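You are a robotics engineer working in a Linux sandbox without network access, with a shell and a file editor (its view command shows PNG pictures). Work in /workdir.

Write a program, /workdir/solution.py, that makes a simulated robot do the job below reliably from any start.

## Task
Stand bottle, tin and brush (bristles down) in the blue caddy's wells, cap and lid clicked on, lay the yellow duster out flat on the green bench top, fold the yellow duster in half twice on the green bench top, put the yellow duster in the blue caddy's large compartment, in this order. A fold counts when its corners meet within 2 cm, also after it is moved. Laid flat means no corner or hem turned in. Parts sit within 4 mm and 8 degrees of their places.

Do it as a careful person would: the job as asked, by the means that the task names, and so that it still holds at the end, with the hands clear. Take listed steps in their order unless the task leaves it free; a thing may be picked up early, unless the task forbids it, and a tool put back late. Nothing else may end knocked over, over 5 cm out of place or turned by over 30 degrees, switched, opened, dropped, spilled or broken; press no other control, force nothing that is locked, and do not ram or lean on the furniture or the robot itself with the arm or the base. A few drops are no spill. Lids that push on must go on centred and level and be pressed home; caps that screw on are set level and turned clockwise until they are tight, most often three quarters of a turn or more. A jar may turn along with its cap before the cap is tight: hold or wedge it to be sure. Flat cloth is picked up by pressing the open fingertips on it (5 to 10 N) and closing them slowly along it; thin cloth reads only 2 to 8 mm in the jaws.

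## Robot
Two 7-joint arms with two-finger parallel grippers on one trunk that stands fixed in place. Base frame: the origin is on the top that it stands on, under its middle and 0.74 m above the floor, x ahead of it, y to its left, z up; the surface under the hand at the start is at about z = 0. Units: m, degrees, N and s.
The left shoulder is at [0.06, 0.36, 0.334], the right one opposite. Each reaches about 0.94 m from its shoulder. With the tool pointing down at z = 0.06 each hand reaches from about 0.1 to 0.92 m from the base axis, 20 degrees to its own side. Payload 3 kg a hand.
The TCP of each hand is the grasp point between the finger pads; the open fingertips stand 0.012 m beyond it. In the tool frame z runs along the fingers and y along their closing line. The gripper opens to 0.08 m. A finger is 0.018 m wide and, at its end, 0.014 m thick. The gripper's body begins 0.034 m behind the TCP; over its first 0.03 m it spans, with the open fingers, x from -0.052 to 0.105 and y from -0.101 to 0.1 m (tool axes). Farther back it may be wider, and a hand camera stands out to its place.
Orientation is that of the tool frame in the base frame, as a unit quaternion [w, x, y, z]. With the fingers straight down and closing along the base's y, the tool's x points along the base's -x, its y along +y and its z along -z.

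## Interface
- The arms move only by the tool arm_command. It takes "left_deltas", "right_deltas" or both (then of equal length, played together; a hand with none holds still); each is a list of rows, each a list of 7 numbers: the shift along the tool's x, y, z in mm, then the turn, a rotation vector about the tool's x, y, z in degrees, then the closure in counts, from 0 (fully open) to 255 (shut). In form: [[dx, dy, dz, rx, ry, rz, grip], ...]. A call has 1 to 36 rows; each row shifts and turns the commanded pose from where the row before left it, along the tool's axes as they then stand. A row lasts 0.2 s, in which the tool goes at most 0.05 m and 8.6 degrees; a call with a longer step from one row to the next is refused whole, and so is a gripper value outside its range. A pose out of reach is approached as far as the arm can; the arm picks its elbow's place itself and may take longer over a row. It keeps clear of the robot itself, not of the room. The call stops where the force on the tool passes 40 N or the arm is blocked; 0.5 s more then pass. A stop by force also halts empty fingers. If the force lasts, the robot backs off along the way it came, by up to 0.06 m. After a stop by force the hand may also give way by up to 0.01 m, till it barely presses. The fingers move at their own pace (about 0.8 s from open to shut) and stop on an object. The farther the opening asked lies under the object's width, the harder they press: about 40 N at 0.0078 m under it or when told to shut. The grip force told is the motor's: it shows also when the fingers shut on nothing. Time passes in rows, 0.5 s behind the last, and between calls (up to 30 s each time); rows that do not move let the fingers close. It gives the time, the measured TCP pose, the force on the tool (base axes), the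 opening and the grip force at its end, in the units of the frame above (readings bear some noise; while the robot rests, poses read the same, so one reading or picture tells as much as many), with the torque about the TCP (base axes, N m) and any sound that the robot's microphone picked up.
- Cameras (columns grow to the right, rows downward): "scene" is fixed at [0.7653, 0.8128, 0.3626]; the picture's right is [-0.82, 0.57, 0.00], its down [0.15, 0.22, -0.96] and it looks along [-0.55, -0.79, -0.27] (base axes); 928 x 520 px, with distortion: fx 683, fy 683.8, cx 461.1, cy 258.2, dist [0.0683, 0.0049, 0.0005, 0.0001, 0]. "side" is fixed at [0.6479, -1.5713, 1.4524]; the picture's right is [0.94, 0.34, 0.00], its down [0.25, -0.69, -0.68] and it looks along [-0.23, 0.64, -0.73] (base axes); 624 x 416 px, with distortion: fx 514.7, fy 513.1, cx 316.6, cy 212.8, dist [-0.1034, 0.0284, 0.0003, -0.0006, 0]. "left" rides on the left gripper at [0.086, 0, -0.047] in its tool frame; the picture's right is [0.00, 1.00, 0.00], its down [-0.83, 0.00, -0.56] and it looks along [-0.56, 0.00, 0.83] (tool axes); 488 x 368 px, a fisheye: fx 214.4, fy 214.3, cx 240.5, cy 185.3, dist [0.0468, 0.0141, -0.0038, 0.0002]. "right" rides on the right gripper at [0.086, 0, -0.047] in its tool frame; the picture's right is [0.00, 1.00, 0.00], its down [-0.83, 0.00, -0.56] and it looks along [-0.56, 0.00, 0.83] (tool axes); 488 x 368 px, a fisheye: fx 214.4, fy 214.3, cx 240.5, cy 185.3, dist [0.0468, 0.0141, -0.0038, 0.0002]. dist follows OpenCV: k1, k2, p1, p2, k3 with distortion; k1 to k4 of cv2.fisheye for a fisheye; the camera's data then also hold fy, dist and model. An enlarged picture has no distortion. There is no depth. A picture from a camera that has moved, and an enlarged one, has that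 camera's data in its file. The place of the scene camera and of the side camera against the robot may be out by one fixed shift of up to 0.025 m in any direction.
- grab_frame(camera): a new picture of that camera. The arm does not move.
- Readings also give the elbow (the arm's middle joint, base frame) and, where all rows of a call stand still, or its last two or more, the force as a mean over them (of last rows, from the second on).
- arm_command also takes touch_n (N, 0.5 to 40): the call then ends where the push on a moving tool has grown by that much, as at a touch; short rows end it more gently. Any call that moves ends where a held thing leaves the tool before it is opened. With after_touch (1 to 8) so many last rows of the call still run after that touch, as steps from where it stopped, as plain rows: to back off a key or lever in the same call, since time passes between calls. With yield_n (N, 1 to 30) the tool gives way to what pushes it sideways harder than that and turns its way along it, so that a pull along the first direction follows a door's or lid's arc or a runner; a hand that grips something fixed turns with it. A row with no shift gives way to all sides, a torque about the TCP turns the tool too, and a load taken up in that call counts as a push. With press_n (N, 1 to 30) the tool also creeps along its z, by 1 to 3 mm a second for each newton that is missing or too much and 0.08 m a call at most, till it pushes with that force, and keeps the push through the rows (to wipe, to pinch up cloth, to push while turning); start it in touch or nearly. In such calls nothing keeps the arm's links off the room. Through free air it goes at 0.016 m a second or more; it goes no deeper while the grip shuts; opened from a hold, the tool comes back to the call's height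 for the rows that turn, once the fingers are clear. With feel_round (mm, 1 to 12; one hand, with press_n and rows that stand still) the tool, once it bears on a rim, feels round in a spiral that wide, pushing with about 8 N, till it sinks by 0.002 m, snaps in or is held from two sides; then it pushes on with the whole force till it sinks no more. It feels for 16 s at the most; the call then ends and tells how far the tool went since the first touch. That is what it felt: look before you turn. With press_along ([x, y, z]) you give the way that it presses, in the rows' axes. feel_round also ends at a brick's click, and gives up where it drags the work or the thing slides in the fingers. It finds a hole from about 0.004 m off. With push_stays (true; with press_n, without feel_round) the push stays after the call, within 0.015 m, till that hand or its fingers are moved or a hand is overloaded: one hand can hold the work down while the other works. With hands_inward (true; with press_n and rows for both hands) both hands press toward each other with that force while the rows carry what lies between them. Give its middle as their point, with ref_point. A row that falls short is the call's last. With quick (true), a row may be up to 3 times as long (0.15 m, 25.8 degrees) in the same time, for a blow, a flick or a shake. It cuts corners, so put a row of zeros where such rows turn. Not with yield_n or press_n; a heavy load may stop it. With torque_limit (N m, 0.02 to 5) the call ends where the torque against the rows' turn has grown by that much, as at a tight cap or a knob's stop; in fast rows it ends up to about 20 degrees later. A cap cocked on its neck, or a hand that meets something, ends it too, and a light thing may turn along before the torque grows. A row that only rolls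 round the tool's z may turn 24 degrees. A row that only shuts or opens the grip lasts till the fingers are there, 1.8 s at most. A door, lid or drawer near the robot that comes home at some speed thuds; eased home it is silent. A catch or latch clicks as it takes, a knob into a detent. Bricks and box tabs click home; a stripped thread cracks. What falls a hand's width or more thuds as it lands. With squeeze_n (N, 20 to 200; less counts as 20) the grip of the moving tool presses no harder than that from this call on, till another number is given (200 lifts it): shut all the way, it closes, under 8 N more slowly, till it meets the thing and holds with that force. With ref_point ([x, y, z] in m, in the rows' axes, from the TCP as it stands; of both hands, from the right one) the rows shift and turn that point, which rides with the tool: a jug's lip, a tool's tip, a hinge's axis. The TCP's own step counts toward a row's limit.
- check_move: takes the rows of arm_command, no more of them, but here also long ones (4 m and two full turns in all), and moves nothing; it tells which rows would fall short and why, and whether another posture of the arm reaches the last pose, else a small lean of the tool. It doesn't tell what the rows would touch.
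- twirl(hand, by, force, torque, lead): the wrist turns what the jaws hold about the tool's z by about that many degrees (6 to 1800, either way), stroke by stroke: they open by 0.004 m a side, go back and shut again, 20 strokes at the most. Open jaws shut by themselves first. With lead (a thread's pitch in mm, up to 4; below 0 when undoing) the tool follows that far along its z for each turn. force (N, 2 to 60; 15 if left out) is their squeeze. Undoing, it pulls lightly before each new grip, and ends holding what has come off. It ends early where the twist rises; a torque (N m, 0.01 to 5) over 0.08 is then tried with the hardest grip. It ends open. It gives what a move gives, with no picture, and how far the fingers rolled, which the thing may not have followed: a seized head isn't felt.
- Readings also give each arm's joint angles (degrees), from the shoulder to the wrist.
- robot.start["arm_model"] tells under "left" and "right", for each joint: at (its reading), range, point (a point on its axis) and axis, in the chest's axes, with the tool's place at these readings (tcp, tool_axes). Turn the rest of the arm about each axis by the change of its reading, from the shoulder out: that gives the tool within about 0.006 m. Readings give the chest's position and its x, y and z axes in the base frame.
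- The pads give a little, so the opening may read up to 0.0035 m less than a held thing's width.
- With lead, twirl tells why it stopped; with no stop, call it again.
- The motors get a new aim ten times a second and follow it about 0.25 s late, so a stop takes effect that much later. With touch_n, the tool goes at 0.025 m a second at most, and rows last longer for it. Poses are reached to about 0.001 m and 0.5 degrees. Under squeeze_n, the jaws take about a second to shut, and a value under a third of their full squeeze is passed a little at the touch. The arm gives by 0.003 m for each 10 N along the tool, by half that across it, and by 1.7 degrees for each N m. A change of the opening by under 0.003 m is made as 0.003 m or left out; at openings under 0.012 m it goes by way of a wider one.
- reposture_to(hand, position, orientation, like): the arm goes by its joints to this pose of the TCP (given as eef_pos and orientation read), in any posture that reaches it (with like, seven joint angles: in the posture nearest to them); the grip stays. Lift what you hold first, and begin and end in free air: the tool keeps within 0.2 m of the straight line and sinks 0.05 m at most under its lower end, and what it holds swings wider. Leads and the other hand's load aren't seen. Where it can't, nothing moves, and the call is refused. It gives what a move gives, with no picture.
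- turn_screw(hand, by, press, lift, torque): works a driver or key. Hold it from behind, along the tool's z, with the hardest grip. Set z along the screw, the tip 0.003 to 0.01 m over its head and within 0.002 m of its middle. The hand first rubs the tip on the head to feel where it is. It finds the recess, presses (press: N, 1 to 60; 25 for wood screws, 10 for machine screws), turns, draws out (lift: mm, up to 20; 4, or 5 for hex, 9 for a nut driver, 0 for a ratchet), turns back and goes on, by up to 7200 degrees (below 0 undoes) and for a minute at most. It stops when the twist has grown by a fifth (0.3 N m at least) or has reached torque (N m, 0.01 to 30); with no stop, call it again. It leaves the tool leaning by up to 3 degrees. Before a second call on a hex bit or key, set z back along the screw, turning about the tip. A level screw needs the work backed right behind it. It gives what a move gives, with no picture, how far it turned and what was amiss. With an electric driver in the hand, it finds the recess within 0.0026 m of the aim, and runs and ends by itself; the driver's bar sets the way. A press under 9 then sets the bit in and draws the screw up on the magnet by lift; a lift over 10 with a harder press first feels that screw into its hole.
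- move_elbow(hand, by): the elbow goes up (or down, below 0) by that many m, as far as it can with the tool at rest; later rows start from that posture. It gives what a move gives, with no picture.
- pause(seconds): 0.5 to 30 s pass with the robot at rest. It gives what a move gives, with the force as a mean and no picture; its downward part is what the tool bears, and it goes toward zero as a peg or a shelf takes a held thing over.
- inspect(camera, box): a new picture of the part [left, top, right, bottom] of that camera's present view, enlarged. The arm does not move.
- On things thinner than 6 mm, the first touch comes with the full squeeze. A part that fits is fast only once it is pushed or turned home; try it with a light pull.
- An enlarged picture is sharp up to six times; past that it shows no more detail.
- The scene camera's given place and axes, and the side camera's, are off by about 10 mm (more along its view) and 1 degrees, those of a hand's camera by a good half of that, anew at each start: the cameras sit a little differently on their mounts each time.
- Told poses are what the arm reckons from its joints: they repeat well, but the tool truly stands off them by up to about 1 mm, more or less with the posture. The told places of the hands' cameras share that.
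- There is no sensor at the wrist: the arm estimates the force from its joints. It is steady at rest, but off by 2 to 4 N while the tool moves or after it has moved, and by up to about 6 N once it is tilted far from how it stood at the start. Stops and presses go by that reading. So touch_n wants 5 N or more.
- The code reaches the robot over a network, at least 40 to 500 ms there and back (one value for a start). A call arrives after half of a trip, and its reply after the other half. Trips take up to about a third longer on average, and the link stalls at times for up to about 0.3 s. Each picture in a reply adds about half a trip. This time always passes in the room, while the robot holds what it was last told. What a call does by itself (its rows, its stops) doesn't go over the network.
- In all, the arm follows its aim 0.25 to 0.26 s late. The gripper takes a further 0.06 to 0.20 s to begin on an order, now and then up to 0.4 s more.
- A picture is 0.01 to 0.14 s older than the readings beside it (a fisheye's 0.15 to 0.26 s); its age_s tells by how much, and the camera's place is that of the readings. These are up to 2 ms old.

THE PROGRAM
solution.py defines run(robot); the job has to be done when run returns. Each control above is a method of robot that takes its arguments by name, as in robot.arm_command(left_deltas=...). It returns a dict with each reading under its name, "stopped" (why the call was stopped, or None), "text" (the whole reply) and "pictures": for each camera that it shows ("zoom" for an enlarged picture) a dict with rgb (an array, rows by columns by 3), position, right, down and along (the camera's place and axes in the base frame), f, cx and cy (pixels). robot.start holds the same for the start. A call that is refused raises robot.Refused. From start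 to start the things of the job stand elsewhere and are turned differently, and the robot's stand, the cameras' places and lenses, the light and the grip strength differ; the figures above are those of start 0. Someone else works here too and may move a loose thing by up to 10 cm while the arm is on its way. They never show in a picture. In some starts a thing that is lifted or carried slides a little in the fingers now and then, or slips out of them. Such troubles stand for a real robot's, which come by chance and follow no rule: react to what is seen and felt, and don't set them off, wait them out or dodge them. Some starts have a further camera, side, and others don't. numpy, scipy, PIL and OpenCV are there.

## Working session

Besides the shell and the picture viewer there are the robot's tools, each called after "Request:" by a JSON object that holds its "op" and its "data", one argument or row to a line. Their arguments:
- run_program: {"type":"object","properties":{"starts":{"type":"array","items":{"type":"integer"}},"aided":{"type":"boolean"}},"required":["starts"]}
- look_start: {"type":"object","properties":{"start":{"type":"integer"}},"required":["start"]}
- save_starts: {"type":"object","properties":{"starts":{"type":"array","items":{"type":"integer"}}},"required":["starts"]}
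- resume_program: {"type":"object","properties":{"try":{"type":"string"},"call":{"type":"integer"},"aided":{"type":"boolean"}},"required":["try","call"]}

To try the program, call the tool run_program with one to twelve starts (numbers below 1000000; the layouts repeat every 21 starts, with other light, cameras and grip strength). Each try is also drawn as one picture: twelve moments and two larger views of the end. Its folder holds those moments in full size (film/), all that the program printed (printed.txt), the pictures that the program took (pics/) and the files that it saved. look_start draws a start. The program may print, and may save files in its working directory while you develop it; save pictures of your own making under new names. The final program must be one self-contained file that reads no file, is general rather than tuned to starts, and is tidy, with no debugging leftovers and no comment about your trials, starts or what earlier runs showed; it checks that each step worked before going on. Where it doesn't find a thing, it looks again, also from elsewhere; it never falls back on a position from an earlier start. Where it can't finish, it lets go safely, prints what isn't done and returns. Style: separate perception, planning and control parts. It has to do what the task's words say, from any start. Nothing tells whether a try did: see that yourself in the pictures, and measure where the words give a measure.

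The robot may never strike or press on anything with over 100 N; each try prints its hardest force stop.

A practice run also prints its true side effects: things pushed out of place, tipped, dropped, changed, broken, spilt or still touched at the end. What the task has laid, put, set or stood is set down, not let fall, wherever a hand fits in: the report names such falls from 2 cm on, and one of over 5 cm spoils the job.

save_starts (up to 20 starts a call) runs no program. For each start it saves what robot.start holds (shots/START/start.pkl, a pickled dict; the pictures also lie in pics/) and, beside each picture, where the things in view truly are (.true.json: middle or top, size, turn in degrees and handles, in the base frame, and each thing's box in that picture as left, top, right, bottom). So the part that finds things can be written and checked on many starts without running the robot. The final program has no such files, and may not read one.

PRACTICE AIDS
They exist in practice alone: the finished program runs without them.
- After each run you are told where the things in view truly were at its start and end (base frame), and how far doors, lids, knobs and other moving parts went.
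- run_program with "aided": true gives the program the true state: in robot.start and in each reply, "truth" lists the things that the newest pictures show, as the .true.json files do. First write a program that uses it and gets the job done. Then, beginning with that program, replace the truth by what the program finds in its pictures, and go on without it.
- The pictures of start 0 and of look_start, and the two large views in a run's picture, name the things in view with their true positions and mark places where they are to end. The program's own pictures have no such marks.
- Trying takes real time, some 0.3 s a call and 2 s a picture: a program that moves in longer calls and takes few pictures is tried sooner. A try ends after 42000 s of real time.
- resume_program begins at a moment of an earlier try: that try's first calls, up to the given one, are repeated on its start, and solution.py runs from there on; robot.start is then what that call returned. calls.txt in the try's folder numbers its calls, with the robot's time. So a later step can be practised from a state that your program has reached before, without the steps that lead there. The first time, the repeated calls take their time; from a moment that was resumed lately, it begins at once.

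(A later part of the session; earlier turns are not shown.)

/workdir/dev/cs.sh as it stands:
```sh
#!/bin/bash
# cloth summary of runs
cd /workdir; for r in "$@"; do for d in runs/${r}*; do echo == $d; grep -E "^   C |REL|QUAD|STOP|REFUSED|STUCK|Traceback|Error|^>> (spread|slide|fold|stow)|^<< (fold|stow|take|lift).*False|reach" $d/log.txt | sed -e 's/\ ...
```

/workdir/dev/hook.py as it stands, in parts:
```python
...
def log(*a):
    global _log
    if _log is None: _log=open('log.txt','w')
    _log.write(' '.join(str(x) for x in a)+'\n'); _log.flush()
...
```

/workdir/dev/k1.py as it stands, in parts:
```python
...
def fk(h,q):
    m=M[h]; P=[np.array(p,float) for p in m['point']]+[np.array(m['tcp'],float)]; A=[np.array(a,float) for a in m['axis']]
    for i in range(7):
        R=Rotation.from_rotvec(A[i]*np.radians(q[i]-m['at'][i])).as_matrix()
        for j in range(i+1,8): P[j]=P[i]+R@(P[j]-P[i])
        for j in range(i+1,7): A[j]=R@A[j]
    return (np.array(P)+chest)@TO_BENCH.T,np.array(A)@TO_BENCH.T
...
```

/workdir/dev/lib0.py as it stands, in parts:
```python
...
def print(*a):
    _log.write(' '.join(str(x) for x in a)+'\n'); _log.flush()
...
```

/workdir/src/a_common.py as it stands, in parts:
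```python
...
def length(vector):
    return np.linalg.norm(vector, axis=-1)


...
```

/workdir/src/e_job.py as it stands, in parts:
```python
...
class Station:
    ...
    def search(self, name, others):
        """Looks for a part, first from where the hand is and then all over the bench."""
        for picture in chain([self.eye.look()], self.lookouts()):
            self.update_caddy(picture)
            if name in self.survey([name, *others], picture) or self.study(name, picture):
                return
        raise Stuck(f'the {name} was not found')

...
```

```bash
cd /workdir && sed -n '/^def duster_outline/,$p' src/b_see.py; grep -n "^def \|^class " src/b_see.py; cat dev/k1.py; ls
```

```text
def duster_outline(picture, z):
    """The outline of the largest yellow blob on the bench, taken to lie at a height:
    anticlockwise, with a point to each millimetre."""
    for outline in blobs(picture.mask('yellow'), 150):
        points = picture.spot(outline, z)[::-1, :2]
        if on_bench(points.mean(axis=0)):
            points = (points + np.roll(points, 1, axis=0) + np.roll(points, -1, axis=0)) / 3
            points = points if cv2.contourArea(points.astype(np.float32), True) > 0 else points[::-1]
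            way = np.cumsum(length(points - np.roll(points, 1, axis=0)))
            return np.column_stack([np.interp(np.arange(0, way[-1], 0.001), way, x, period=way[-1]) for x in points.T])
    return None


def middle_of(outline):
    moments = cv2.moments((1000 * outline).astype(np.float32))
    return np.array([moments['m10'], moments['m01']]) / moments['m00'] / 1000


def find_tips(outline):
    """The outline's sharp outward corners."""
    def ahead(steps):
        return np.roll(outline, -steps, axis=0)

    legs = np.stack([unit(ahead(23) - ahead(6)), unit(ahead(-23) - ahead(-6))], axis=1)
    chords = unit(ahead(10) - outline), unit(ahead(-10) - outline)
    sharpness = np.where((left_of(chords[0]) * chords[1]).sum(axis=1) > 0, (chords[0] * chords[1]).sum(axis=1), -1)
    peaks = sharpness >= np.max([np.roll(sharpness, steps) for steps in range(-15, 16)], axis=0)
    angles = np.degrees(np.arccos(np.clip((legs[:, 0] * legs[:, 1]).sum(axis=1), -1, 1)))
    return [Tip(outline[i], legs[i], angles[i]) for i in np.flatnonzero(peaks & (sharpness > -0.65) & (angles < 112))]


def fit_quad(outline):
    """The outline's four outermost corners, anticlockwise from that toward -u and -v."""
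    box = cv2.boxPoints(cv2.minAreaRect((1000 * outline).astype(np.float32)))
    along, across = unit(box[1] - box[0]), unit(box[2] - box[1])
    diagonals = np.array([-along - across, along - across, along + across, across - along])
    ends = outline[np.argmax(outline @ diagonals.T, axis=0)]
    ends = np.roll(ends, -np.argmin(ends.sum(axis=1)), axis=0)
    frame = (1000 * ends).astype(np.float32)
    dent = max(abs(cv2.pointPolygonTest(frame, tuple(1000 * point), True)) for point in outline[::3]) / 1000
    return Quad(ends, length(np.roll(ends, -1, axis=0) - ends), dent)


def side_toward(quad, way):
    """The ends, anticlockwise, of the side that faces a bearing."""
    first = np.argmax(unit(np.roll(quad.corners, -1, axis=0) - quad.corners) @ left_of(heading(way)))
    return quad.corners[first], quad.corners[(first + 1) % 4]


def crossing(outline, point, inward, width=0.01):
    """Where a broad line through a point enters the outline, and where it leaves it."""
    aside = np.abs((outline - point) @ left_of(inward))
    depths = (outline - point)[aside < aside.min() + width] @ inward
    return point + depths.min() * inward, point + depths.max() * inward


def stagger(picture, outline, quad):
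    """How far the top layer ends inside the twice folded duster's outline, near the loose corners.
    Its edge is the innermost place where shadow gives way to light."""
    closed, loose = side_toward(quad, 180)
    along, depths = unit(closed - loose), np.arange(0.002, 0.045, 0.0005)
    inward, found = -left_of(along), []
    for band in np.arange(0.010, 0.050, 0.001).reshape(5, -1):
        edges = np.array([crossing(outline, loose + way * along, inward, 0.001)[0] for way in band])
        points = np.insert(edges[:, None] + depths[:, None] * inward, 2, 0.011, axis=2)
        light = np.log(picture.sample(picture.project(points))[..., :2].mean(axis=(0, 2)) + 6)
        found.append(depths[2:-2][light[4:] - light[:-4] > 0.055].max(initial=0.0))
    return np.median(found)


def duster_is_gone(picture, outline):
    """Whether bare bench now shows where the duster's border lay."""
    border = outline + 0.008 * left_of(unit(np.roll(outline, -5, axis=0) - np.roll(outline, 5, axis=0)))
    pixels = picture.project(np.column_stack([border, np.zeros(len(border))]))
    colours = picture.sample(pixels[picture.shows(pixels)][None]) if picture.shows(pixels).any() else None
    return colours is not None and picture.mask('green', colours).sum() > 0.4 * picture.mask('yellow', colours).sum()


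def cloth_lies_at(picture, point, radius):
    """Whether the duster covers much of a spot on the bench."""
    spot = np.vstack([ring(share * radius, 0.002, 16) for share in (0.3, 0.7, 1.0)]) + np.append(point, 0)
    return picture.mask('yellow', picture.sample(picture.project(spot)[None])).mean() > 0.3
5:class Picture:
69:def tint(rgb):
87:def bench_tint(picture):
93:def blobs(mask, smallest):
100:def solve(residuals, start, tolerance, rounds=3):
113:def caddy_edges():
138:def find_caddy(picture):
151:def match_caddy(picture, place, reach):
180:def calibrate(pictures, caddy):
199:def track_caddy(picture, caddy):
222:def patch_misfit(picture, outline, name):
253:def fit_part(picture, outline, name, posture):
271:def floor_under(picture, name, place, caddy):
284:def flipped(name, place):
289:def evenness(picture, name, place):
297:def right_way_round(picture, name, place):
314:def explain_blob(picture, outline, name, caddy):
335:def patches(picture, colour, known=()):
351:def see_parts(picture, names, caddy):
366:def agreed_place(pictures, name, caddy):
372:def meeting_point(views):
381:def fit_askew(pictures, name, near, known):
418:def duster_outline(picture, z):
431:def middle_of(outline):
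436:def find_tips(outline):
449:def fit_quad(outline):
461:def side_toward(quad, way):
467:def crossing(outline, point, inward, width=0.01):
474:def stagger(picture, outline, quad):
488:def duster_is_gone(picture, outline):
496:def cloth_lies_at(picture, point, radius):
from c1 import *
import re
np.set_printoptions(precision=3,suppress=True,linewidth=200)
S=pickle.load(open('/workdir/my/station25.pkl','rb'))[3]; M=S['arm_model']; chest=np.array(S['chest position'])
def fk(h,q):
    m=M[h]; P=[np.array(p,float) for p in m['point']]+[np.array(m['tcp'],float)]; A=[np.array(a,float) for a in m['axis']]
    for i in range(7):
        R=Rotation.from_rotvec(A[i]*np.radians(q[i]-m['at'][i])).as_matrix()
        for j in range(i+1,8): P[j]=P[i]+R@(P[j]-P[i])
        for j in range(i+1,7): A[j]=R@A[j]
    return (np.array(P)+chest)@TO_BENCH.T,np.array(A)@TO_BENCH.T
def near(ql,qr):
    L,R=fk('left',ql)[0],fk('right',qr)[0]; s=np.linspace(0,1,15)[:,None]; out=[]
    for i in range(7):
        for j in range(7):
            a,b=L[i]+s*(L[i+1]-L[i]),R[j]+s*(R[j+1]-R[j]); out.append((length(a[:,None]-b[None]).min().round(3),i,j))
    return sorted(out)[:3]
if __name__=='__main__':
    print(M['left']['range'])
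    for ql,qr in (([17,-18,45,132,15,67,8],[12,-37,10,154,7,64,-118]),([3,3,50,148,-2,35,10],[56,9,-26,142,8,30,-111]),([3,9,46,148,-12,31,14],[42,18,-11,137,8,26,-110]),([4,21,28,148,-25,26,19],[30,35,7,116,-8,30,-100]),([15,46,29,96,-21,48,-82],[30,18,-5,142,6,26,-25]),([-63,26,108,147,-29,56,28],[24,3,11,132,0,45,-106]),([92,-15,-30,133,-7,65,16],[15,-28,10,147,6,61,-110]),([6,33,48,138,-40,36,48],[15,14,10,153,-10,13,-105])):
        print([tuple(map(float,x)) for x in near(ql,qr)]); 
    print(fk('left',[3,3,50,148,-2,35,10])[0]); print(fk('right',[56,9,-26,142,8,30,-111])[0])
    print('passed:')
    rows=[]
    for run in ('093_start25','093_start26','093_start27','093_start28'):
        t=open(f'/workdir/runs/{run}/log.txt').read().split('\n')
        for a,b,c in zip(t,t[1:],t[2:]):
            if re.match(r'  #\d+ t\S+ w\d+ l ',a) and re.match(r'  #\d+ t\S+ w\d+ r ',b) and a.split()[0]==b.split()[0]:
                q=[[float(x) for x in re.search(r'q \[(.*)\]',y).group(1).split()] for y in (a,b)]
                rows.append((near(*q)[0],run[-2:],a.split()[0],'MEET' if 'other arm' in c else '',re.search(r'l (\[.*?\] \[.*?\])',a).group(1),re.search(r'r (\[.*?\] \[.*?\])',b).group(1)))
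    for r in sorted(rows)[:40]: print(tuple(map(float,r[0])),*r[1:])
__pycache__
dev
my
pics
runs
shots
solution.py
src
src_bak_056
src_bak_072
src_bak_090
src_bak_092
start0
summ.py
```

```bash
cd /workdir && python dev/k1.py 2>&1 | cut -c1-220 | head -80; grep -h "other arm" runs/09*/log.txt | cut -c1-200 | head -20
```

```text
[[-164.0, 164.0], [-99.0, 99.0], [-164.0, 164.0], [6.0, 174.0], [-164.0, 164.0], [-33.0, 179.0], [-209.0, 119.0]]
[(0.201, 5.0, 5.0), (0.201, 6.0, 5.0), (0.206, 5.0, 6.0)]
[(0.201, 5.0, 5.0), (0.201, 6.0, 5.0), (0.21, 5.0, 6.0)]
[(0.193, 5.0, 5.0), (0.193, 6.0, 5.0), (0.203, 5.0, 3.0)]
[(0.183, 5.0, 6.0), (0.183, 6.0, 6.0), (0.184, 5.0, 5.0)]
[(0.129, 6.0, 5.0), (0.129, 6.0, 6.0), (0.132, 5.0, 5.0)]
[(0.186, 5.0, 6.0), (0.186, 6.0, 6.0), (0.188, 5.0, 5.0)]
[(0.19, 5.0, 5.0), (0.19, 6.0, 5.0), (0.193, 5.0, 6.0)]
[(0.19, 5.0, 6.0), (0.19, 6.0, 6.0), (0.191, 5.0, 5.0)]
[[-0.212  0.297  0.334]
 [-0.212  0.297  0.334]
 [-0.2    0.308  0.649]
 [-0.118  0.297  0.647]
 [ 0.141  0.249  0.356]
 [ 0.141  0.249  0.356]
 [ 0.219  0.233  0.242]
 [ 0.21   0.232  0.142]]
[[ 0.297 -0.212  0.334]
 [ 0.297 -0.212  0.334]
 [ 0.288 -0.163  0.646]
 [ 0.309 -0.085  0.634]
 [ 0.395  0.165  0.343]
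 [ 0.395  0.165  0.343]
 [ 0.428  0.247  0.236]
 [ 0.428  0.247  0.136]]
passed:
(0.099, 6.0, 5.0) 28 #267  [0.4113 0.323  0.0572] [-89.4  -5.1   2.8] [0.4113 0.2132 0.058 ] [90.7  5.  -2.7]
(0.099, 6.0, 6.0) 26 #161  [0.4517 0.3267 0.0177] [-90.9  -5.1   2.9] [0.4501 0.2129 0.0188] [88.9  5.1 -2.9]
(0.103, 5.0, 5.0) 28 #269  [0.2652 0.3194 0.0947] [-88.3  -4.9   0.6] [0.2675 0.2119 0.0939] [92.   4.7 -0.7]
(0.104, 6.0, 6.0) 25 #181  [0.1687 0.3332 0.0595] [-91.8  -4.9  -0. ] [0.1742 0.2211 0.0591] [88.6  4.4 -0. ]
(0.104, 6.0, 6.0) 27 #184  [0.2014 0.3265 0.0253] [-87.5  -0.1   0. ] [0.2058 0.2136 0.0254] [93.1 -0.4  0.3]
(0.105, 6.0, 6.0) 25 #174  [0.436  0.3213 0.0147] [-91.9  -5.    2.6] [0.439  0.2094 0.0155] [88.2  4.7 -2.6]
(0.105, 6.0, 6.0) 25 #175  [0.4348 0.3212 0.0147] [-91.9  -5.    2.6] [0.4383 0.2093 0.0158] [88.2  4.7 -2.6]
(0.105, 6.0, 6.0) 25 #178  [0.2647 0.3293 0.095 ] [-96.   -5.2   0.8] [0.2597 0.2177 0.0943] [83.8  5.1 -0.4]
(0.105, 6.0, 6.0) 26 #170  [0.1732 0.3346 0.0601] [-90.4  -4.6  -0.1] [0.1726 0.2222 0.0585] [89.7  4.6 -0. ]
(0.105, 6.0, 6.0) 27 #178  [0.4448 0.3288 0.0137] [-89.3  -0.1   2.8] [0.4457 0.2149 0.0143] [91.2  0.1 -2.8]
(0.106, 6.0, 6.0) 28 #272  [0.1743 0.3204 0.0598] [-86.6  -5.2   0.1] [0.1789 0.2124 0.0598] [93.6  4.5  0.5]
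(0.107, 6.0, 6.0) 28 #271  [0.1985 0.3205 0.0246] [-87.1  -5.4   0.3] [0.2034 0.2125 0.0252] [93.6  4.2  0.5]
(0.108, 6.0, 5.0) 28 #266  [0.439  0.3231 0.0143] [-89.8  -5.    2.8] [0.4382 0.2145 0.0145] [90.6  4.6 -2.7]
(0.109, 6.0, 5.0) 25 #173  [0.4395 0.3211 0.0142] [-91.7  -4.8   2.4] [0.4438 0.209  0.0146] [88.3  4.6 -2.7]
(0.109, 6.0, 5.0) 25 #176  [0.4086 0.3225 0.0599] [-92.3  -4.8   2.1] [0.411  0.2103 0.0601] [87.8  4.4 -2.5]
(0.109, 6.0, 5.0) 28 #262  [0.4564 0.3239 0.0621] [-89.9  -5.1   2.4] [0.4558 0.2131 0.0608] [90.2  5.2 -2.5]
(0.109, 6.0, 6.0) 27 #185  [0.1771 0.3261 0.0596] [-87.5   0.1  -0. ] [0.1813 0.2127 0.0593] [93.2 -0.2  0.1]
(0.11, 5.0, 5.0) 27 #180  [0.4131 0.328  0.0569] [-89.2   0.1   2.8] [0.4144 0.2131 0.0567] [91.2 -0.1 -2.8]
(0.11, 6.0, 6.0) 27 #166  [0.4523 0.3277 0.0186] [-89.5  -5.1   2.6] [0.4516 0.2128 0.0189] [90.5  5.1 -2.7]
(0.11, 6.0, 6.0) 27 #177  [0.4574 0.3286 0.019 ] [-89.5   0.2   2.8] [0.4581 0.2139 0.0188] [90.9 -0.2 -2.9]
(0.111, 6.0, 5.0) 27 #168  [0.4354 0.3257 0.0145] [-89.9  -5.2   2.8] [0.4342 0.2129 0.015 ] [89.9  4.6 -2.8]
(0.111, 6.0, 6.0) 25 #180  [0.1934 0.3317 0.0262] [-91.7  -5.1   0.1] [0.1976 0.2205 0.0258] [88.5  4.4 -0.1]
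(0.112, 6.0, 5.0) 27 #164  [0.4534 0.328  0.0608] [-89.5  -5.1   2.6] [0.4513 0.2113 0.0594] [90.4  5.  -2.7]
(0.112, 6.0, 6.0) 26 #167  [0.263  0.3328 0.0942] [-92.1  -4.9   0.4] [0.257  0.2201 0.0937] [87.9  4.6 -0.6]
(0.113, 5.0, 5.0) 26 #165  [0.4088 0.327  0.0596] [-90.8  -4.7   2.7] [0.4049 0.2138 0.0606] [89.   4.5 -2.8]
(0.113, 5.0, 5.0) 27 #182  [0.2698 0.3249 0.0943] [-88.3   0.1   0.5] [0.2722 0.2107 0.0949] [91.6 -0.3 -0.6]
(0.113, 6.0, 5.0) 26 #162  [0.439  0.3259 0.0139] [-90.9  -4.8   2.7] [0.4366 0.214  0.0145] [89.1  4.7 -2.9]
(0.113, 6.0, 5.0) 28 #265  [0.4433 0.3232 0.0144] [-89.8  -4.9   2.5] [0.4422 0.2144 0.0145] [90.5  4.6 -2.6]
(0.114, 5.0, 5.0) 27 #167  [0.44   0.3265 0.0142] [-89.7  -4.9   2.5] [0.4386 0.2131 0.0145] [90.   4.8 -2.7]
(0.117, 5.0, 5.0) 26 #163  [0.4352 0.3264 0.0144] [-90.9  -4.8   2.7] [0.4321 0.2133 0.0149] [89.1  4.5 -2.9]
(0.117, 6.0, 5.0) 25 #170  [0.4535 0.324  0.0622] [-91.5  -5.    2.7] [0.4572 0.2061 0.0605] [88.1  5.  -2.6]
(0.117, 6.0, 6.0) 26 #169  [0.198  0.3345 0.0245] [-90.4  -4.9   0. ] [0.1957 0.2222 0.0264] [89.7  4.5  0.1]
(0.117, 6.0, 6.0) 27 #170  [0.4457 0.3258 0.0253] [-89.9  -4.9   2.6] [0.4443 0.2136 0.0251] [90.   4.6 -2.9]
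(0.118, 6.0, 6.0) 26 #348  [0.1769 0.2731 0.0587] [-86.7 -14.8   0.2] [0.1834 0.1534 0.06  ] [78.7  9.9 -0.4]
(0.118, 6.0, 6.0) 26 #350  [0.1768 0.2737 0.0172] [-86.7 -14.9   0.2] [0.1831 0.1543 0.0175] [78.3 10.2  0.1]
(0.119, 5.0, 5.0) 25 #172  [0.4523 0.3222 0.0187] [-91.5  -5.    2.6] [0.4555 0.2077 0.0184] [88.3  5.1 -2.6]
(0.119, 5.0, 5.0) 27 #175  [0.4593 0.3317 0.0594] [-88.3   0.    2.4] [0.4589 0.2133 0.0596] [90.8 -0.  -2.5]
(0.119, 5.0, 5.0) 28 #264  [0.4559 0.3235 0.0181] [-89.7  -5.2   2.9] [0.4559 0.2145 0.0198] [90.2  5.2 -2.5]
(0.119, 6.0, 6.0) 26 #351  [0.1781 0.2724 0.0162] [-86.6 -14.7  -0.3] [0.1837 0.154  0.0165] [78.1 10.1  0.2]
(0.12, 5.0, 5.0) 26 #159  [0.4513 0.3266 0.0594] [-91.   -5.1   2.8] [0.4506 0.211  0.061 ] [88.9  5.1 -2.3]
  #232 check right hand would fall short: row 4, 5, 6 (row 4: the arm would meet the other arm; short by 0.034 m and 15.0 degrees; no clear pos
  #233 check right hand would fall short: row 3, 4, 5, 6 (row 3: the arm would meet the other arm; short by 0.003 m and 1.0 degrees; no clear p
  #234 check right hand would fall short: row 4, 5, 6 (row 4: the arm would meet the other arm; short by 0.029 m and 14.0 degrees; another post
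  #235 check right hand would fall short: row 4, 5, 6, 7 (row 4: the arm would meet the other arm; short by 0.01 m and 5.0 degrees; no clear po
  #238 check right hand would fall short: row 4, 5, 6, 7 (row 4: the arm would meet the other arm; short by 0.008 m and 4.0 degrees; no clear p
  #239 check right hand would fall short: row 5, 6, 7, 8 (row 5: the arm would meet the other arm; short by 0.009 m and 5.0 degrees; no clear p
  #244 check right hand would fall short: row 4, 5, 6 (row 4: the arm would meet the other arm; short by 0.034 m and 15.0 degrees; no clear pos
  #245 check right hand would fall short: row 4, 5, 6 (row 4: the arm would meet the other arm; short by 0.029 m and 14.0 degrees; another post
  #246 check right hand would fall short: row 4, 5, 6 (row 4: the arm would meet the other arm; short by 0.035 m and 17.0 degrees; no clear pos
  #248 check right hand would fall short: row 3, 4, 5, 6 (row 3: the arm would meet the other arm; short by 0.003 m and 1.0 degrees; no clear p
  #249 check right hand would fall short: row 4, 5, 6, 7 (row 4: the arm would meet the other arm; short by 0.008 m and 4.0 degrees; no clear p
  #252 check right hand would fall short: row 4, 5, 6, 7 (row 4: the arm would meet the other arm; short by 0.004 m and 2.0 degrees; no clear p
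  #253 check right hand would fall short: row 5, 6, 7, 8 (row 5: the arm would meet the other arm; short by 0.003 m and 2.0 degrees; no clear p
  #255 check right hand would fall short: row 6, 7, 8 (row 6: the arm would meet the other arm; short by 0.008 m and 5.0 degrees; no clear post
  #263 check right hand would fall short: row 4, 5, 6 (row 4: the arm would meet the other arm; short by 0.033 m and 14.0 degrees; no clear pos
  #264 check right hand would fall short: row 4, 5, 6 (row 4: the arm would meet the other arm; short by 0.029 m and 14.0 degrees; another post
  #265 check right hand would fall short: row 4, 5, 6 (row 4: the arm would meet the other arm; short by 0.035 m and 17.0 degrees; no clear pos
  #267 check right hand would fall short: row 3, 4, 5, 6 (row 3: the arm would meet the other arm; short by 0.003 m and 1.0 degrees; no clear p
  #268 check right hand would fall short: row 4, 5, 6, 7 (row 4: the arm would meet the other arm; short by 0.008 m and 4.0 degrees; no clear p
  #270 check right hand would fall short: row 4, 5, 6, 7 (row 4: the arm would meet the other arm; short by 0.004 m and 2.0 degrees; no clear p
```

```bash
cd /workdir && bash dev/cs.sh 093_start28 | cut -c1-170 | head -60; python - <<'E'
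import pickle,numpy as np
S=pickle.load(open('my/station25.pkl','rb'))[3]; M=S['arm_model']
np.set_printoptions(precision=3,suppress=True)
for h in M:
    print(h); 
    for k,v in M[h].items(): print(k,np.array(v))
E
```

```text
== runs/093_start28
     STOP stopped in row 8 (right hand): the force on the tool changed by as much as was asked; the commanded 
     STOP stopped in row 7 (right hand): the force on the tool changed by as much as was asked; the commanded 
     STOP stopped in row 7 (right hand): the force on the tool changed by as much as was asked; the commanded 
     * right hand out of reach, approached as far as the  : row 4 (row 4: joint 5, 6 at its end (1 is at the shoulder); short by 0.007 m and 0.0 degre
     STOP stopped in row 8 (right hand): the force on the tool changed by as much as was asked; the commanded 
     STOP stopped in row 6 (right hand): the force on the tool changed by as much as was asked; the commanded 
   C  [[322, 148, 1], [218, 187, 1], [221, 206, 13], [343, 308, 1]] open 0.25 top 0.068
   QUAD [189. 160. 114. 130.] dent 59 skew -10
>> spread
   C  [[459, 416, 1], [438, 130, 1], [144, 148, 3], [192, 415, 14]] open 0.93 top 0.02
   QUAD [292. 283. 266. 270.] dent 18 skew 36
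>> slide
   C  [[460, 378, 1], [438, 84, 1], [145, 100, 3], [172, 387, 6]] open 0.98 top 0.015
   QUAD [290. 292. 283. 287.] dent 5 skew 16
>> slide
     STOP stopped in row 5 (right hand): the force on the tool passed its limit at 40 N (the readings are from
   C  [[460, 378, 1], [438, 84, 1], [145, 100, 3], [173, 387, 4]] open 0.98 top 0.013
   QUAD [291. 291. 283. 287.] dent 5 skew 15
>> slide
     STOP stopped in row 5 (right hand): the force on the tool passed its limit at 40 N (the readings are from
   C  [[460, 378, 1], [438, 84, 1], [145, 100, 3], [173, 387, 4]] open 0.98 top 0.013
   QUAD [291. 291. 284. 286.] dent 5 skew 14
>> slide
     STOP stopped in row 5 (right hand): the force on the tool passed its limit at 40 N (the readings are from
   C  [[460, 378, 1], [438, 84, 1], [145, 100, 3], [172, 387, 4]] open 0.98 top 0.013
   QUAD [289. 292. 282. 288.] dent 6 skew 16
>> fold_once
     STOP stopped in row 5 (left hand): the force on the tool passed its limit at 40 N (the readings are from 
<< take  False
<< fold_once  False
   C  [[462, 373, 1], [438, 88, 1], [146, 103, 3], [173, 383, 5]] open 0.97 top 0.014
   QUAD [290. 283. 287. 281.] dent 5 skew 16
>> spread
     * left hand out of reach, approached as far as the a : row 10 (row 10: the arm would meet the other arm; short by 0.014 m and 0.0 degrees)
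     * left hand out of reach, approached as far as the a : row 2 (row 2: the arm would meet the other arm; short by 0.019 m and 0.0 degrees)
   C  [[460, 130, 3], [459, 269, 7], [176, 245, 22], [180, 127, 12]] open 0.63 top 0.032
   QUAD [279. 179. 305. 168.] dent 28 skew 1
>> spread
   C  [[452, 210, 2], [459, 371, 4], [173, 390, 8], [171, 259, 11]] open 0.65 top 0.029
   QUAD [284. 205. 293. 175.] dent 39 skew -20
>> spread
   C  [[485, 327, 1], [466, 94, 1], [176, 97, 2], [192, 339, 1]] open 0.84 top 0.032
   QUAD [294. 232. 291. 241.] dent 10 skew 11
>> spread
   C  [[465, 414, 3], [477, 156, 1], [185, 134, 1], [180, 409, 1]] open 0.92 top 0.016
   QUAD [292. 254. 291. 277.] dent 10 skew -4
>> slide
   C  [[456, 381, 1], [478, 99, 1], [185, 76, 1], [169, 361, 1]] open 0.97 top 0.012
   QUAD [292. 280. 290. 280.] dent 9 skew 2
>> spread
   C  [[466, 385, 1], [467, 110, 4], [179, 101, 2], [175, 382, 1]] open 0.95 top 0.013
   QUAD [288. 273. 292. 277.] dent 10 skew 2
>> slide
   C  [[466, 428, 1], [469, 141, 1], [174, 137, 1], [176, 429, 1]] open 0.99 top 0.01
   QUAD [292. 285. 287. 289.] dent 4 skew 0
>> fold_once
>> fold_again
   C  [[467, 195, 5], [469, 194, 7], [174, 192, 7], [175, 194, 5]] open 0.5 top 0.014
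   QUAD [295. 141. 300. 145.] dent 4 skew -1
left
at [  4.41   2.04   0.13 123.87  -0.02  54.2    4.53]
range [[-164.  164.]
 [ -99.   99.]
 [-164.  164.]
 [   6.  174.]
 [-164.  164.]
 [ -33.  179.]
 [-209.  119.]]
point [[0.06  0.36  0.   ]
 [0.06  0.36  0.   ]
 [0.071 0.359 0.316]
 [0.153 0.353 0.313]
 [0.512 0.324 0.154]
 [0.512 0.324 0.154]
 [0.599 0.317 0.047]]
axis [[ 0.     0.    -1.   ]
 [ 0.077  0.997  0.   ]
 [-0.035  0.003 -0.999]
 [ 0.079  0.997 -0.   ]
 [-0.807  0.064  0.587]
 [ 0.079  0.997  0.   ]
 [ 0.002 -0.     1.   ]]
slides [False False False False False False False]
tcp [ 0.599  0.317 -0.053]
tool_axes [[-1.     0.001  0.002]
 [ 0.001  1.     0.   ]
 [-0.002  0.    -1.   ]]
right
at [ 16.6   -4.01   4.98 138.23   0.51  45.78  21.16]
range [[-164.  164.]
 [ -99.   99.]
 [-164.  164.]
 [   6.  174.]
 [-164.  164.]
 [ -33.  179.]
 [-209.  119.]]
point [[ 0.06  -0.36   0.   ]
 [ 0.06  -0.36   0.   ]
 [ 0.039 -0.366  0.315]
 [ 0.115 -0.336  0.321]
 [ 0.425 -0.215  0.112]
 [ 0.425 -0.215  0.112]
 [ 0.507 -0.183  0.005]]
axis [[ 0.     0.     1.   ]
 [-0.286  0.958  0.   ]
 [-0.067 -0.02   0.998]
 [-0.368  0.93  -0.006]
 [ 0.668  0.259 -0.698]
 [-0.362  0.932  0.   ]
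 [-0.     0.    -1.   ]]
slides [False False False False False False False]
tcp [ 0.507 -0.183 -0.095]
tool_axes [[-1.    -0.001  0.   ]
 [-0.001  1.     0.   ]
 [-0.     0.    -1.   ]]
```

```bash
cd /workdir && for r in runs/09[0-3]*; do grep -B3 "^     \* .*other arm" $r/log.txt | grep -v "T duster" | cut -c1-190 | sed "s|^|${r#runs/} |"; done | head -70
```

```text
092_start23   #294 inspect
092_start23    = see_parts [] {lid:(-0.0467, 0.3046, 0.0080, 0, 0.0000, 0.0000)}
092_start23   #295 t178.2 w618 r [-0.0421  0.2333  0.1605] [162.5  16.8  -0. ] F [-1.  0. -0.] gap 0.0795 gf 0 q [ 30  42  63 110 -46  74  -3]
092_start23      * right hand out of reach, approached as far as the  : row 5 (row 5: the arm would meet the other arm; short by 0.014 m and 4.0 degrees)
093_start25 << take  True
093_start25   #357 t551.1 w2660 l [0.2146 0.1364 0.3286] [-0.4  5.2 -0.2] F [-2.  0.  2.] gap 0.0025 gf 21 q [ 17 -18  45 132  15  67   8]
093_start25   #357 t551.1 w2660 r [0.4273 0.1051 0.3273] [180.   -0.2  -0.2] F [-0. -1. -2.] gap 0.0025 gf 21 q [  12  -37   10  154    7   64 -118]
093_start25      * left hand out of reach, approached as far as the a : row 14 (row 14: the arm would meet the other arm; short by 0.031 m and 0.0 degrees)
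093_start26   #316 t558.8 w2646 l [0.1771 0.3455 0.0361] [ 8.2 10.2 -0. ] F [2. 1. 0.] gap 0.0346 gf 0 q [  4  21  28 148 -25  26  19]
093_start26   #316 t558.8 w2646 r [0.3792 0.3753 0.0436] [-172.1    0.1   -0.4] F [-1.  2. -3.] gap 0.0346 gf 0 q [  30   35    7  116   -8   30 -100]
093_start26      * left hand out of reach, approached as far as the a : row 3 (row 3: the arm would meet the other arm; short by 0.009 m and 0.0 degrees)
093_start26 --
093_start26 << take  True
093_start26   #331 t583.4 w2802 l [0.1836 0.2896 0.1987] [ 5.3 10.  -0.2] F [ 1.  1. -0.] gap 0.0023 gf 24 q [-63  26 108 147 -29  56  28]
093_start26   #331 t583.4 w2802 r [0.393  0.2932 0.2261] [-175.1   -0.4   -0.2] F [-2.  2. -3.] gap 0.0027 gf 24 q [  24    3   11  132    0   45 -106]
093_start26      * left hand out of reach, approached as far as the a : row 7 (row 7: the arm would meet the other arm; short by 0.033 m and 1.0 degrees)
093_start26 --
093_start26   #333 t588.2 w2858 l [0.2139 0.1735 0.0456] [ 5.3 10.  -0.2] F [1. 0. 0.] gap 0.0346 gf 0 q [  6  33  48 138 -40  36  48]
093_start26   #333 t588.2 w2858 r [0.4235 0.1774 0.0596] [-175.1    0.1    0.1] F [ 0.  0. -3.] gap 0.0346 gf 0 q [  15   14   10  153  -10   13 -105]
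093_start26      * left hand out of reach, approached as far as the a : row 3 (row 3: the arm would meet the other arm; short by 0.014 m and 0.0 degrees)
093_start27 >> take (., {right:(0.4513, 0.2121, 0.0187, 90.4483, 5, -2.7000, 0.0420), left:(0.4529, 0.3277, 0.0187, -89.5517, -5, 2.7000, 0.0420)}, 9)
093_start27   #159 t274.4 w661 l [0.453  0.341  0.0803] [-89.5  -4.9   2.9] F [ 1. -1.  1.] gap 0.042 gf 0 q [ 15  46  29  96 -21  48 -82]
093_start27   #159 t274.4 w661 r [0.4513 0.2108 0.0594] [90.6  5.3 -2.7] F [-0.  0.  2.] gap 0.0416 gf 0 q [ 30  18  -5 142   6  26 -25]
093_start27      * left hand out of reach, approached as far as the a : row 7 (row 7: the arm would meet the other arm; short by 0.025 m and 0.0 degrees)
093_start27 --
093_start27 << take  True
093_start27   #280 t474.1 w1944 l [0.2263 0.1805 0.3282] [-4.3  4.8  0. ] F [1. 1. 1.] gap 0.0021 gf 43 q [ 92 -15 -30 133  -7  65  16]
093_start27   #280 t474.1 w1944 r [0.4224 0.155  0.3277] [176.6  -0.3   0.1] F [ 0. -0. -1.] gap 0.0028 gf 11 q [  15  -28   10  147    6   61 -110]
093_start27      * left hand out of reach, approached as far as the a : row 12 (row 12: the arm would meet the other arm; short by 0.014 m and 1.0 degrees)
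093_start28   #179 t278.0 w653 l [0.2111 0.2346 0.1448] [0.2 4.9 0.2] F [1. 0. 2.] gap 0.0023 gf 38 q [  3   3  50 148  -2  35  10]
093_start28   #179 t278.0 w653 r [0.4271 0.2447 0.1351] [179.8   0.2   0.1] F [ 1. -3.  1.] gap 0.0023 gf 38 q [  56    9  -26  142    8   30 -111]
093_start28      * left hand out of reach, approached as far as the a : row 10 (row 10: the arm would meet the other arm; short by 0.014 m and 0.0 degrees)
093_start28   #180 t279.7 w659 l [0.2108 0.2541 0.1143] [0.2 4.9 0.2] F [-0. -1.  3.] gap 0.0023 gf 38 q [  3   9  46 148 -12  31  14]
093_start28   #180 t279.7 w659 r [0.4258 0.2745 0.0927] [179.8   0.2   0.1] F [ 2. -2.  2.] gap 0.0023 gf 38 q [  42   18  -11  137    8   26 -110]
093_start28      * left hand out of reach, approached as far as the a : row 2 (row 2: the arm would meet the other arm; short by 0.019 m and 0.0 degrees)
```

```bash
cd /workdir && cat > dev/k2.py <<'E'
from k1 import *
import glob
def dm(ql,qr):
    L,R=fk('left',ql)[0],fk('right',qr)[0]; s=np.linspace(0,1,15)[:,None]; D=np.zeros((7,7))
    for i in range(7):
        for j in range(7):
            a,b=L[i]+s*(L[i+1]-L[i]),R[j]+s*(R[j+1]-R[j]); D[i,j]=length(a[:,None]-b[None]).min()
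    return D
P=[];Mt=[]
for f in sorted(glob.glob('/workdir/runs/0[6-9]*/log.txt')):
    t=open(f).read().split('\n')
    for a,b,c in zip(t,t[1:],t[2:]):
        if re.match(r'  #\d+ t\S+ w\d+ l ',a) and re.match(r'  #\d+ t\S+ w\d+ r ',b) and a.split()[0]==b.split()[0]:
            try: q=[[float(x) for x in re.search(r'q \[(.*)\]',y).group(1).split()] for y in (a,b)]
            except Exception: continue
            (Mt if 'other arm' in c else P).append((f.split('/')[3],a.split()[0],q,dm(*q),c))
print(len(P),len(Mt))
lo=np.min([p[3] for p in P],axis=0); print(lo)
for m in Mt: print(m[0],m[1],m[2],m[4][5:12],m[4][-50:],[(int(i),int(j),round(m[3][i,j],3)) for i,j in zip(*np.where(m[3]<lo+.03))])
E
cd dev && python k2.py | cut -c1-260; grep -h "other arm" ../runs/093_start28/calls.txt | head -3 | cut -c1-600
```

```text
965 46
[[0.72  0.55  0.529 0.417 0.417 0.385 0.385]
 [0.56  0.329 0.329 0.346 0.385 0.385 0.385]
 [0.511 0.269 0.267 0.273 0.346 0.346 0.418]
 [0.385 0.266 0.246 0.203 0.215 0.186 0.188]
 [0.385 0.385 0.346 0.203 0.215 0.186 0.188]
 [0.335 0.335 0.346 0.198 0.198 0.097 0.097]
 [0.324 0.324 0.397 0.201 0.201 0.097 0.094]]
060_start12 #29 [[16.0, -12.0, 14.0, 159.0, -2.0, 42.0, -22.0], [-103.0, -19.0, 140.0, 119.0, 10.0, 62.0, -17.0]] * left  t the other arm; short by 0.017 m and 3.0 degrees) [(0, 0, np.float64(0.72))]
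060_start12 #45 [[18.0, 7.0, 20.0, 151.0, -4.0, 38.0, 3.0], [-114.0, -40.0, 145.0, 111.0, 28.0, 54.0, -19.0]] * left  t the other arm; short by 0.038 m and 0.0 degrees) [(0, 0, np.float64(0.72)), (5, 3, np.float64(0.224)), (5, 4, np.float64(0.224)), (6, 3, np.
060_start12 #62 [[16.0, 10.0, 21.0, 148.0, -6.0, 38.0, 5.0], [-114.0, -39.0, 143.0, 113.0, 29.0, 54.0, -19.0]] * left  t the other arm; short by 0.031 m and 0.0 degrees) [(0, 0, np.float64(0.72))]
060_start12 #69 [[17.0, 17.0, 18.0, 148.0, -17.0, 22.0, 0.0], [-122.0, -34.0, 156.0, 122.0, 28.0, 29.0, -117.0]] * left  t the other arm; short by 0.008 m and 0.0 degrees) [(0, 0, np.float64(0.72)), (5, 3, np.float64(0.212)), (5, 4, np.float64(0.212)), (6, 3, 
060_start12 #70 [[-10.0, 17.0, 43.0, 148.0, -29.0, 28.0, 9.0], [-117.0, -31.0, 151.0, 123.0, 28.0, 32.0, -117.0]] * left  t the other arm; short by 0.009 m and 0.0 degrees) [(0, 0, np.float64(0.72)), (5, 3, np.float64(0.213)), (5, 4, np.float64(0.213)), (6, 3,
060_start12 #74 [[-17.0, 14.0, 52.0, 148.0, -18.0, 40.0, 14.0], [-112.0, -41.0, 142.0, 113.0, 31.0, 54.0, -20.0]] * left  t the other arm; short by 0.037 m and 0.0 degrees) [(0, 0, np.float64(0.72)), (0, 2, np.float64(0.557)), (5, 3, np.float64(0.218)), (5, 4,
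060_start12 #119 [[3.0, 12.0, 36.0, 152.0, -53.0, 28.0, -45.0], [-54.0, -11.0, 121.0, 157.0, 27.0, 30.0, -5.0]] STOP st (arm near the other arm); the commanded pose is no [(0, 0, np.float64(0.72))]
060_start12 #125 [[1.0, 12.0, 38.0, 152.0, -55.0, 28.0, -44.0], [-54.0, -11.0, 122.0, 158.0, 26.0, 29.0, -4.0]] STOP st (arm near the other arm); the commanded pose is no [(0, 0, np.float64(0.72))]
060_start12 #131 [[-2.0, 13.0, 40.0, 152.0, -56.0, 29.0, -43.0], [-53.0, -12.0, 120.0, 157.0, 28.0, 30.0, -6.0]] STOP st (arm near the other arm); the commanded pose is no [(0, 0, np.float64(0.72))]
060_start12 #147 [[-11.0, -4.0, 55.0, 155.0, 4.0, 42.0, -4.0], [-120.0, -30.0, 152.0, 115.0, 17.0, 55.0, -12.0]] * left  et the other arm; short by 0.03 m and 0.0 degrees) [(0, 0, np.float64(0.72))]
060_start13 #29 [[26.0, -13.0, 3.0, 160.0, -5.0, 43.0, -19.0], [-93.0, -22.0, 130.0, 119.0, 15.0, 64.0, -20.0]] * left  t the other arm; short by 0.014 m and 3.0 degrees) [(0, 0, np.float64(0.72))]
060_start13 #49 [[40.0, 16.0, -4.0, 148.0, 0.0, 21.0, -12.0], [-122.0, -36.0, 156.0, 120.0, 28.0, 30.0, -117.0]] * left  t the other arm; short by 0.008 m and 0.0 degrees) [(0, 0, np.float64(0.72)), (5, 3, np.float64(0.211)), (5, 4, np.float64(0.211)), (6, 3, 
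060_start13 #50 [[40.0, 15.0, -4.0, 148.0, 0.0, 22.0, -12.0], [-121.0, -34.0, 155.0, 120.0, 27.0, 32.0, -116.0]] * left  t the other arm; short by 0.008 m and 0.0 degrees) [(0, 0, np.float64(0.72)), (5, 3, np.float64(0.213)), (5, 4, np.float64(0.213)), (6, 3, 
060_start13 #57 [[40.0, 16.0, -4.0, 148.0, -1.0, 21.0, -12.0], [-122.0, -35.0, 156.0, 120.0, 28.0, 30.0, -117.0]] * left  t the other arm; short by 0.008 m and 0.0 degrees) [(0, 0, np.float64(0.72)), (5, 3, np.float64(0.214)), (5, 4, np.float64(0.214)), (6, 3,
060_start13 #58 [[40.0, 15.0, -4.0, 148.0, -1.0, 22.0, -12.0], [-121.0, -34.0, 155.0, 120.0, 27.0, 32.0, -116.0]] * left  t the other arm; short by 0.008 m and 0.0 degrees) [(0, 0, np.float64(0.72)), (5, 3, np.float64(0.213)), (5, 4, np.float64(0.213)), (6, 3,
060_start13 #65 [[37.0, 16.0, -1.0, 148.0, -3.0, 21.0, -10.0], [-122.0, -35.0, 156.0, 120.0, 27.0, 30.0, -116.0]] * left  t the other arm; short by 0.008 m and 0.0 degrees) [(0, 0, np.float64(0.72)), (5, 3, np.float64(0.212)), (5, 4, np.float64(0.212)), (6, 3,
060_start13 #66 [[37.0, 15.0, -1.0, 148.0, -3.0, 22.0, -10.0], [-121.0, -34.0, 155.0, 120.0, 26.0, 32.0, -116.0]] * left  t the other arm; short by 0.008 m and 0.0 degrees) [(0, 0, np.float64(0.72)), (5, 3, np.float64(0.212)), (5, 4, np.float64(0.212)), (6, 3,
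060_start13 #73 [[36.0, 16.0, 0.0, 148.0, -3.0, 21.0, -10.0], [-123.0, -35.0, 157.0, 120.0, 26.0, 30.0, -116.0]] * left  t the other arm; short by 0.008 m and 0.0 degrees) [(0, 0, np.float64(0.72)), (5, 3, np.float64(0.212)), (5, 4, np.float64(0.212)), (6, 3, 
060_start13 #81 [[33.0, 16.0, 2.0, 148.0, -5.0, 21.0, -10.0], [-122.0, -35.0, 157.0, 120.0, 27.0, 30.0, -116.0]] * left  t the other arm; short by 0.008 m and 0.0 degrees) [(0, 0, np.float64(0.72)), (5, 3, np.float64(0.207)), (5, 4, np.float64(0.207)), (6, 3, 
060_start13 #89 [[33.0, 16.0, 2.0, 148.0, -4.0, 21.0, -10.0], [-121.0, -36.0, 156.0, 120.0, 28.0, 30.0, -117.0]] * left  t the other arm; short by 0.008 m and 0.0 degrees) [(0, 0, np.float64(0.72)), (5, 3, np.float64(0.205)), (5, 4, np.float64(0.205)), (6, 3, 
060_start13 #90 [[33.0, 15.0, 2.0, 149.0, -4.0, 22.0, -10.0], [-120.0, -34.0, 154.0, 120.0, 27.0, 32.0, -117.0]] * left  t the other arm; short by 0.008 m and 0.0 degrees) [(0, 0, np.float64(0.72)), (5, 3, np.float64(0.222)), (5, 4, np.float64(0.222)), (6, 3, 
060_start13 #97 [[30.0, 16.0, 5.0, 148.0, -7.0, 21.0, -7.0], [-123.0, -35.0, 158.0, 119.0, 26.0, 30.0, -116.0]] * left  t the other arm; short by 0.008 m and 0.0 degrees) [(0, 0, np.float64(0.72)), (5, 3, np.float64(0.205)), (5, 4, np.float64(0.205)), (6, 3, n
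060_start13 #98 [[30.0, 15.0, 5.0, 148.0, -7.0, 22.0, -8.0], [-122.0, -33.0, 156.0, 120.0, 25.0, 31.0, -115.0]] * left  t the other arm; short by 0.008 m and 0.0 degrees) [(0, 0, np.float64(0.72)), (5, 3, np.float64(0.215)), (5, 4, np.float64(0.215)), (6, 3, n
060_start13 #105 [[29.0, 16.0, 6.0, 148.0, -8.0, 21.0, -7.0], [-122.0, -35.0, 157.0, 120.0, 27.0, 30.0, -116.0]] * left  t the other arm; short by 0.008 m and 0.0 degrees) [(0, 0, np.float64(0.72)), (5, 3, np.float64(0.205)), (5, 4, np.float64(0.205)), (6, 3, 
060_start13 #106 [[29.0, 15.0, 6.0, 148.0, -7.0, 22.0, -7.0], [-121.0, -33.0, 155.0, 120.0, 26.0, 31.0, -116.0]] * left  t the other arm; short by 0.008 m and 0.0 degrees) [(0, 0, np.float64(0.72)), (5, 3, np.float64(0.215)), (5, 4, np.float64(0.215)), (6, 3, 
060_start13 #113 [[26.0, 16.0, 8.0, 148.0, -10.0, 21.0, -5.0], [-123.0, -35.0, 158.0, 120.0, 26.0, 30.0, -116.0]] * left  t the other arm; short by 0.008 m and 0.0 degrees) [(0, 0, np.float64(0.72)), (5, 3, np.float64(0.207)), (5, 4, np.float64(0.207)), (6, 3,
060_start13 #114 [[25.0, 15.0, 9.0, 148.0, -10.0, 22.0, -6.0], [-122.0, -33.0, 156.0, 120.0, 25.0, 31.0, -115.0]] * left  t the other arm; short by 0.008 m and 0.0 degrees) [(0, 0, np.float64(0.72)), (5, 3, np.float64(0.216)), (5, 4, np.float64(0.216)), (6, 3,
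060_start13 #121 [[25.0, 16.0, 9.0, 148.0, -11.0, 21.0, -5.0], [-121.0, -35.0, 156.0, 120.0, 28.0, 30.0, -117.0]] * left  t the other arm; short by 0.008 m and 0.0 degrees) [(0, 0, np.float64(0.72)), (5, 3, np.float64(0.206)), (5, 4, np.float64(0.206)), (6, 3,
060_start13 #122 [[25.0, 15.0, 10.0, 148.0, -10.0, 22.0, -5.0], [-120.0, -34.0, 154.0, 120.0, 27.0, 32.0, -116.0]] * left  t the other arm; short by 0.008 m and 0.0 degrees) [(0, 0, np.float64(0.72)), (5, 3, np.float64(0.209)), (5, 4, np.float64(0.209)), (6, 3
060_start13 #129 [[22.0, 17.0, 12.0, 148.0, -14.0, 22.0, -3.0], [-124.0, -35.0, 158.0, 120.0, 25.0, 30.0, -115.0]] * left  t the other arm; short by 0.008 m and 0.0 degrees) [(0, 0, np.float64(0.72)), (5, 3, np.float64(0.217)), (5, 4, np.float64(0.217)), (6, 3
060_start13 #137 [[21.0, 17.0, 13.0, 148.0, -14.0, 22.0, -2.0], [-123.0, -35.0, 157.0, 120.0, 26.0, 30.0, -116.0]] * left  t the other arm; short by 0.008 m and 0.0 degrees) [(0, 0, np.float64(0.72)), (5, 3, np.float64(0.217)), (5, 4, np.float64(0.217)), (6, 3
060_start13 #138 [[-48.0, 58.0, 76.0, 142.0, -75.0, 62.0, 36.0], [-121.0, -31.0, 155.0, 121.0, 24.0, 33.0, -114.0]] * left  t the other arm; short by 0.008 m and 0.0 degrees) [(0, 0, np.float64(0.72)), (5, 3, np.float64(0.218)), (5, 4, np.float64(0.218)), (6, 
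060_start13 #146 [[10.0, 18.0, 22.0, 148.0, -22.0, 22.0, 4.0], [-122.0, -35.0, 157.0, 120.0, 27.0, 30.0, -116.0]] * left  t the other arm; short by 0.008 m and 0.0 degrees) [(0, 0, np.float64(0.72)), (5, 3, np.float64(0.212)), (5, 4, np.float64(0.212)), (6, 3,
060_start13 #147 [[9.0, 17.0, 23.0, 148.0, -21.0, 23.0, 3.0], [-121.0, -34.0, 155.0, 120.0, 26.0, 32.0, -116.0]] * left  t the other arm; short by 0.008 m and 0.0 degrees) [(0, 0, np.float64(0.72)), (5, 3, np.float64(0.219)), (5, 4, np.float64(0.219)), (6, 3, 
068_start14 #37 [[21.0, 14.0, 34.0, 155.0, -21.0, 25.0, 15.0], [68.0, 12.0, -26.0, 157.0, -32.0, 18.0, -45.0]] * left  t the other arm; short by 0.004 m and 0.0 degrees) [(0, 0, np.float64(0.72)), (6, 3, np.float64(0.23)), (6, 4, np.float64(0.23))]
068_start14 #46 [[24.0, 15.0, 32.0, 154.0, -22.0, 24.0, 16.0], [65.0, 12.0, -23.0, 157.0, -34.0, 17.0, -45.0]] * left  t the other arm; short by 0.009 m and 0.0 degrees) [(0, 0, np.float64(0.72)), (5, 3, np.float64(0.223)), (5, 4, np.float64(0.223)), (6, 3, np
076_start4 #215 [[25.0, 43.0, 18.0, 96.0, -10.0, 47.0, -89.0], [19.0, 18.0, 5.0, 142.0, -2.0, 25.0, -19.0]] * left  t the other arm; short by 0.025 m and 0.0 degrees) [(0, 0, np.float64(0.72)), (3, 3, np.float64(0.217)), (3, 4, np.float64(0.217)), (3, 5, np.fl
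078_start4 #4 [[7.0, 51.0, 38.0, 94.0, -38.0, 52.0, -75.0], [29.0, 21.0, -3.0, 139.0, 10.0, 21.0, -27.0]] * left  t the other arm; short by 0.013 m and 0.0 degrees) [(0, 0, np.float64(0.72)), (3, 3, np.float64(0.23)), (3, 4, np.float64(0.23)), (3, 5, np.float6
093_start25 #357 [[17.0, -18.0, 45.0, 132.0, 15.0, 67.0, 8.0], [12.0, -37.0, 10.0, 154.0, 7.0, 64.0, -118.0]] * left  t the other arm; short by 0.031 m and 0.0 degrees) [(0, 0, np.float64(0.72)), (5, 3, np.float64(0.222)), (5, 4, np.float64(0.222)), (6, 3, np.
093_start26 #316 [[4.0, 21.0, 28.0, 148.0, -25.0, 26.0, 19.0], [30.0, 35.0, 7.0, 116.0, -8.0, 30.0, -100.0]] * left  t the other arm; short by 0.009 m and 0.0 degrees) [(0, 0, np.float64(0.72)), (5, 3, np.float64(0.224)), (5, 4, np.float64(0.224)), (6, 3, np.f
093_start26 #331 [[-63.0, 26.0, 108.0, 147.0, -29.0, 56.0, 28.0], [24.0, 3.0, 11.0, 132.0, 0.0, 45.0, -106.0]] * left  t the other arm; short by 0.033 m and 1.0 degrees) [(0, 0, np.float64(0.72))]
093_start26 #333 [[6.0, 33.0, 48.0, 138.0, -40.0, 36.0, 48.0], [15.0, 14.0, 10.0, 153.0, -10.0, 13.0, -105.0]] * left  t the other arm; short by 0.014 m and 0.0 degrees) [(0, 0, np.float64(0.72)), (6, 3, np.float64(0.229)), (6, 4, np.float64(0.229))]
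093_start27 #159 [[15.0, 46.0, 29.0, 96.0, -21.0, 48.0, -82.0], [30.0, 18.0, -5.0, 142.0, 6.0, 26.0, -25.0]] * left  t the other arm; short by 0.025 m and 0.0 degrees) [(0, 0, np.float64(0.72)), (3, 3, np.float64(0.228)), (3, 4, np.float64(0.228)), (3, 5, np.f
093_start27 #280 [[92.0, -15.0, -30.0, 133.0, -7.0, 65.0, 16.0], [15.0, -28.0, 10.0, 147.0, 6.0, 61.0, -110.0]] * left  t the other arm; short by 0.014 m and 1.0 degrees) [(0, 0, np.float64(0.72)), (5, 3, np.float64(0.216)), (5, 4, np.float64(0.216)), (6, 3, n
093_start28 #179 [[3.0, 3.0, 50.0, 148.0, -2.0, 35.0, 10.0], [56.0, 9.0, -26.0, 142.0, 8.0, 30.0, -111.0]] * left  t the other arm; short by 0.014 m and 0.0 degrees) [(0, 0, np.float64(0.72)), (5, 3, np.float64(0.215)), (5, 4, np.float64(0.215)), (6, 3, np.flo
093_start28 #180 [[3.0, 9.0, 46.0, 148.0, -12.0, 31.0, 14.0], [42.0, 18.0, -11.0, 137.0, 8.0, 26.0, -110.0]] * left  t the other arm; short by 0.019 m and 0.0 degrees) [(0, 0, np.float64(0.72)), (5, 3, np.float64(0.203)), (5, 4, np.float64(0.203)), (6, 3, np.f
```

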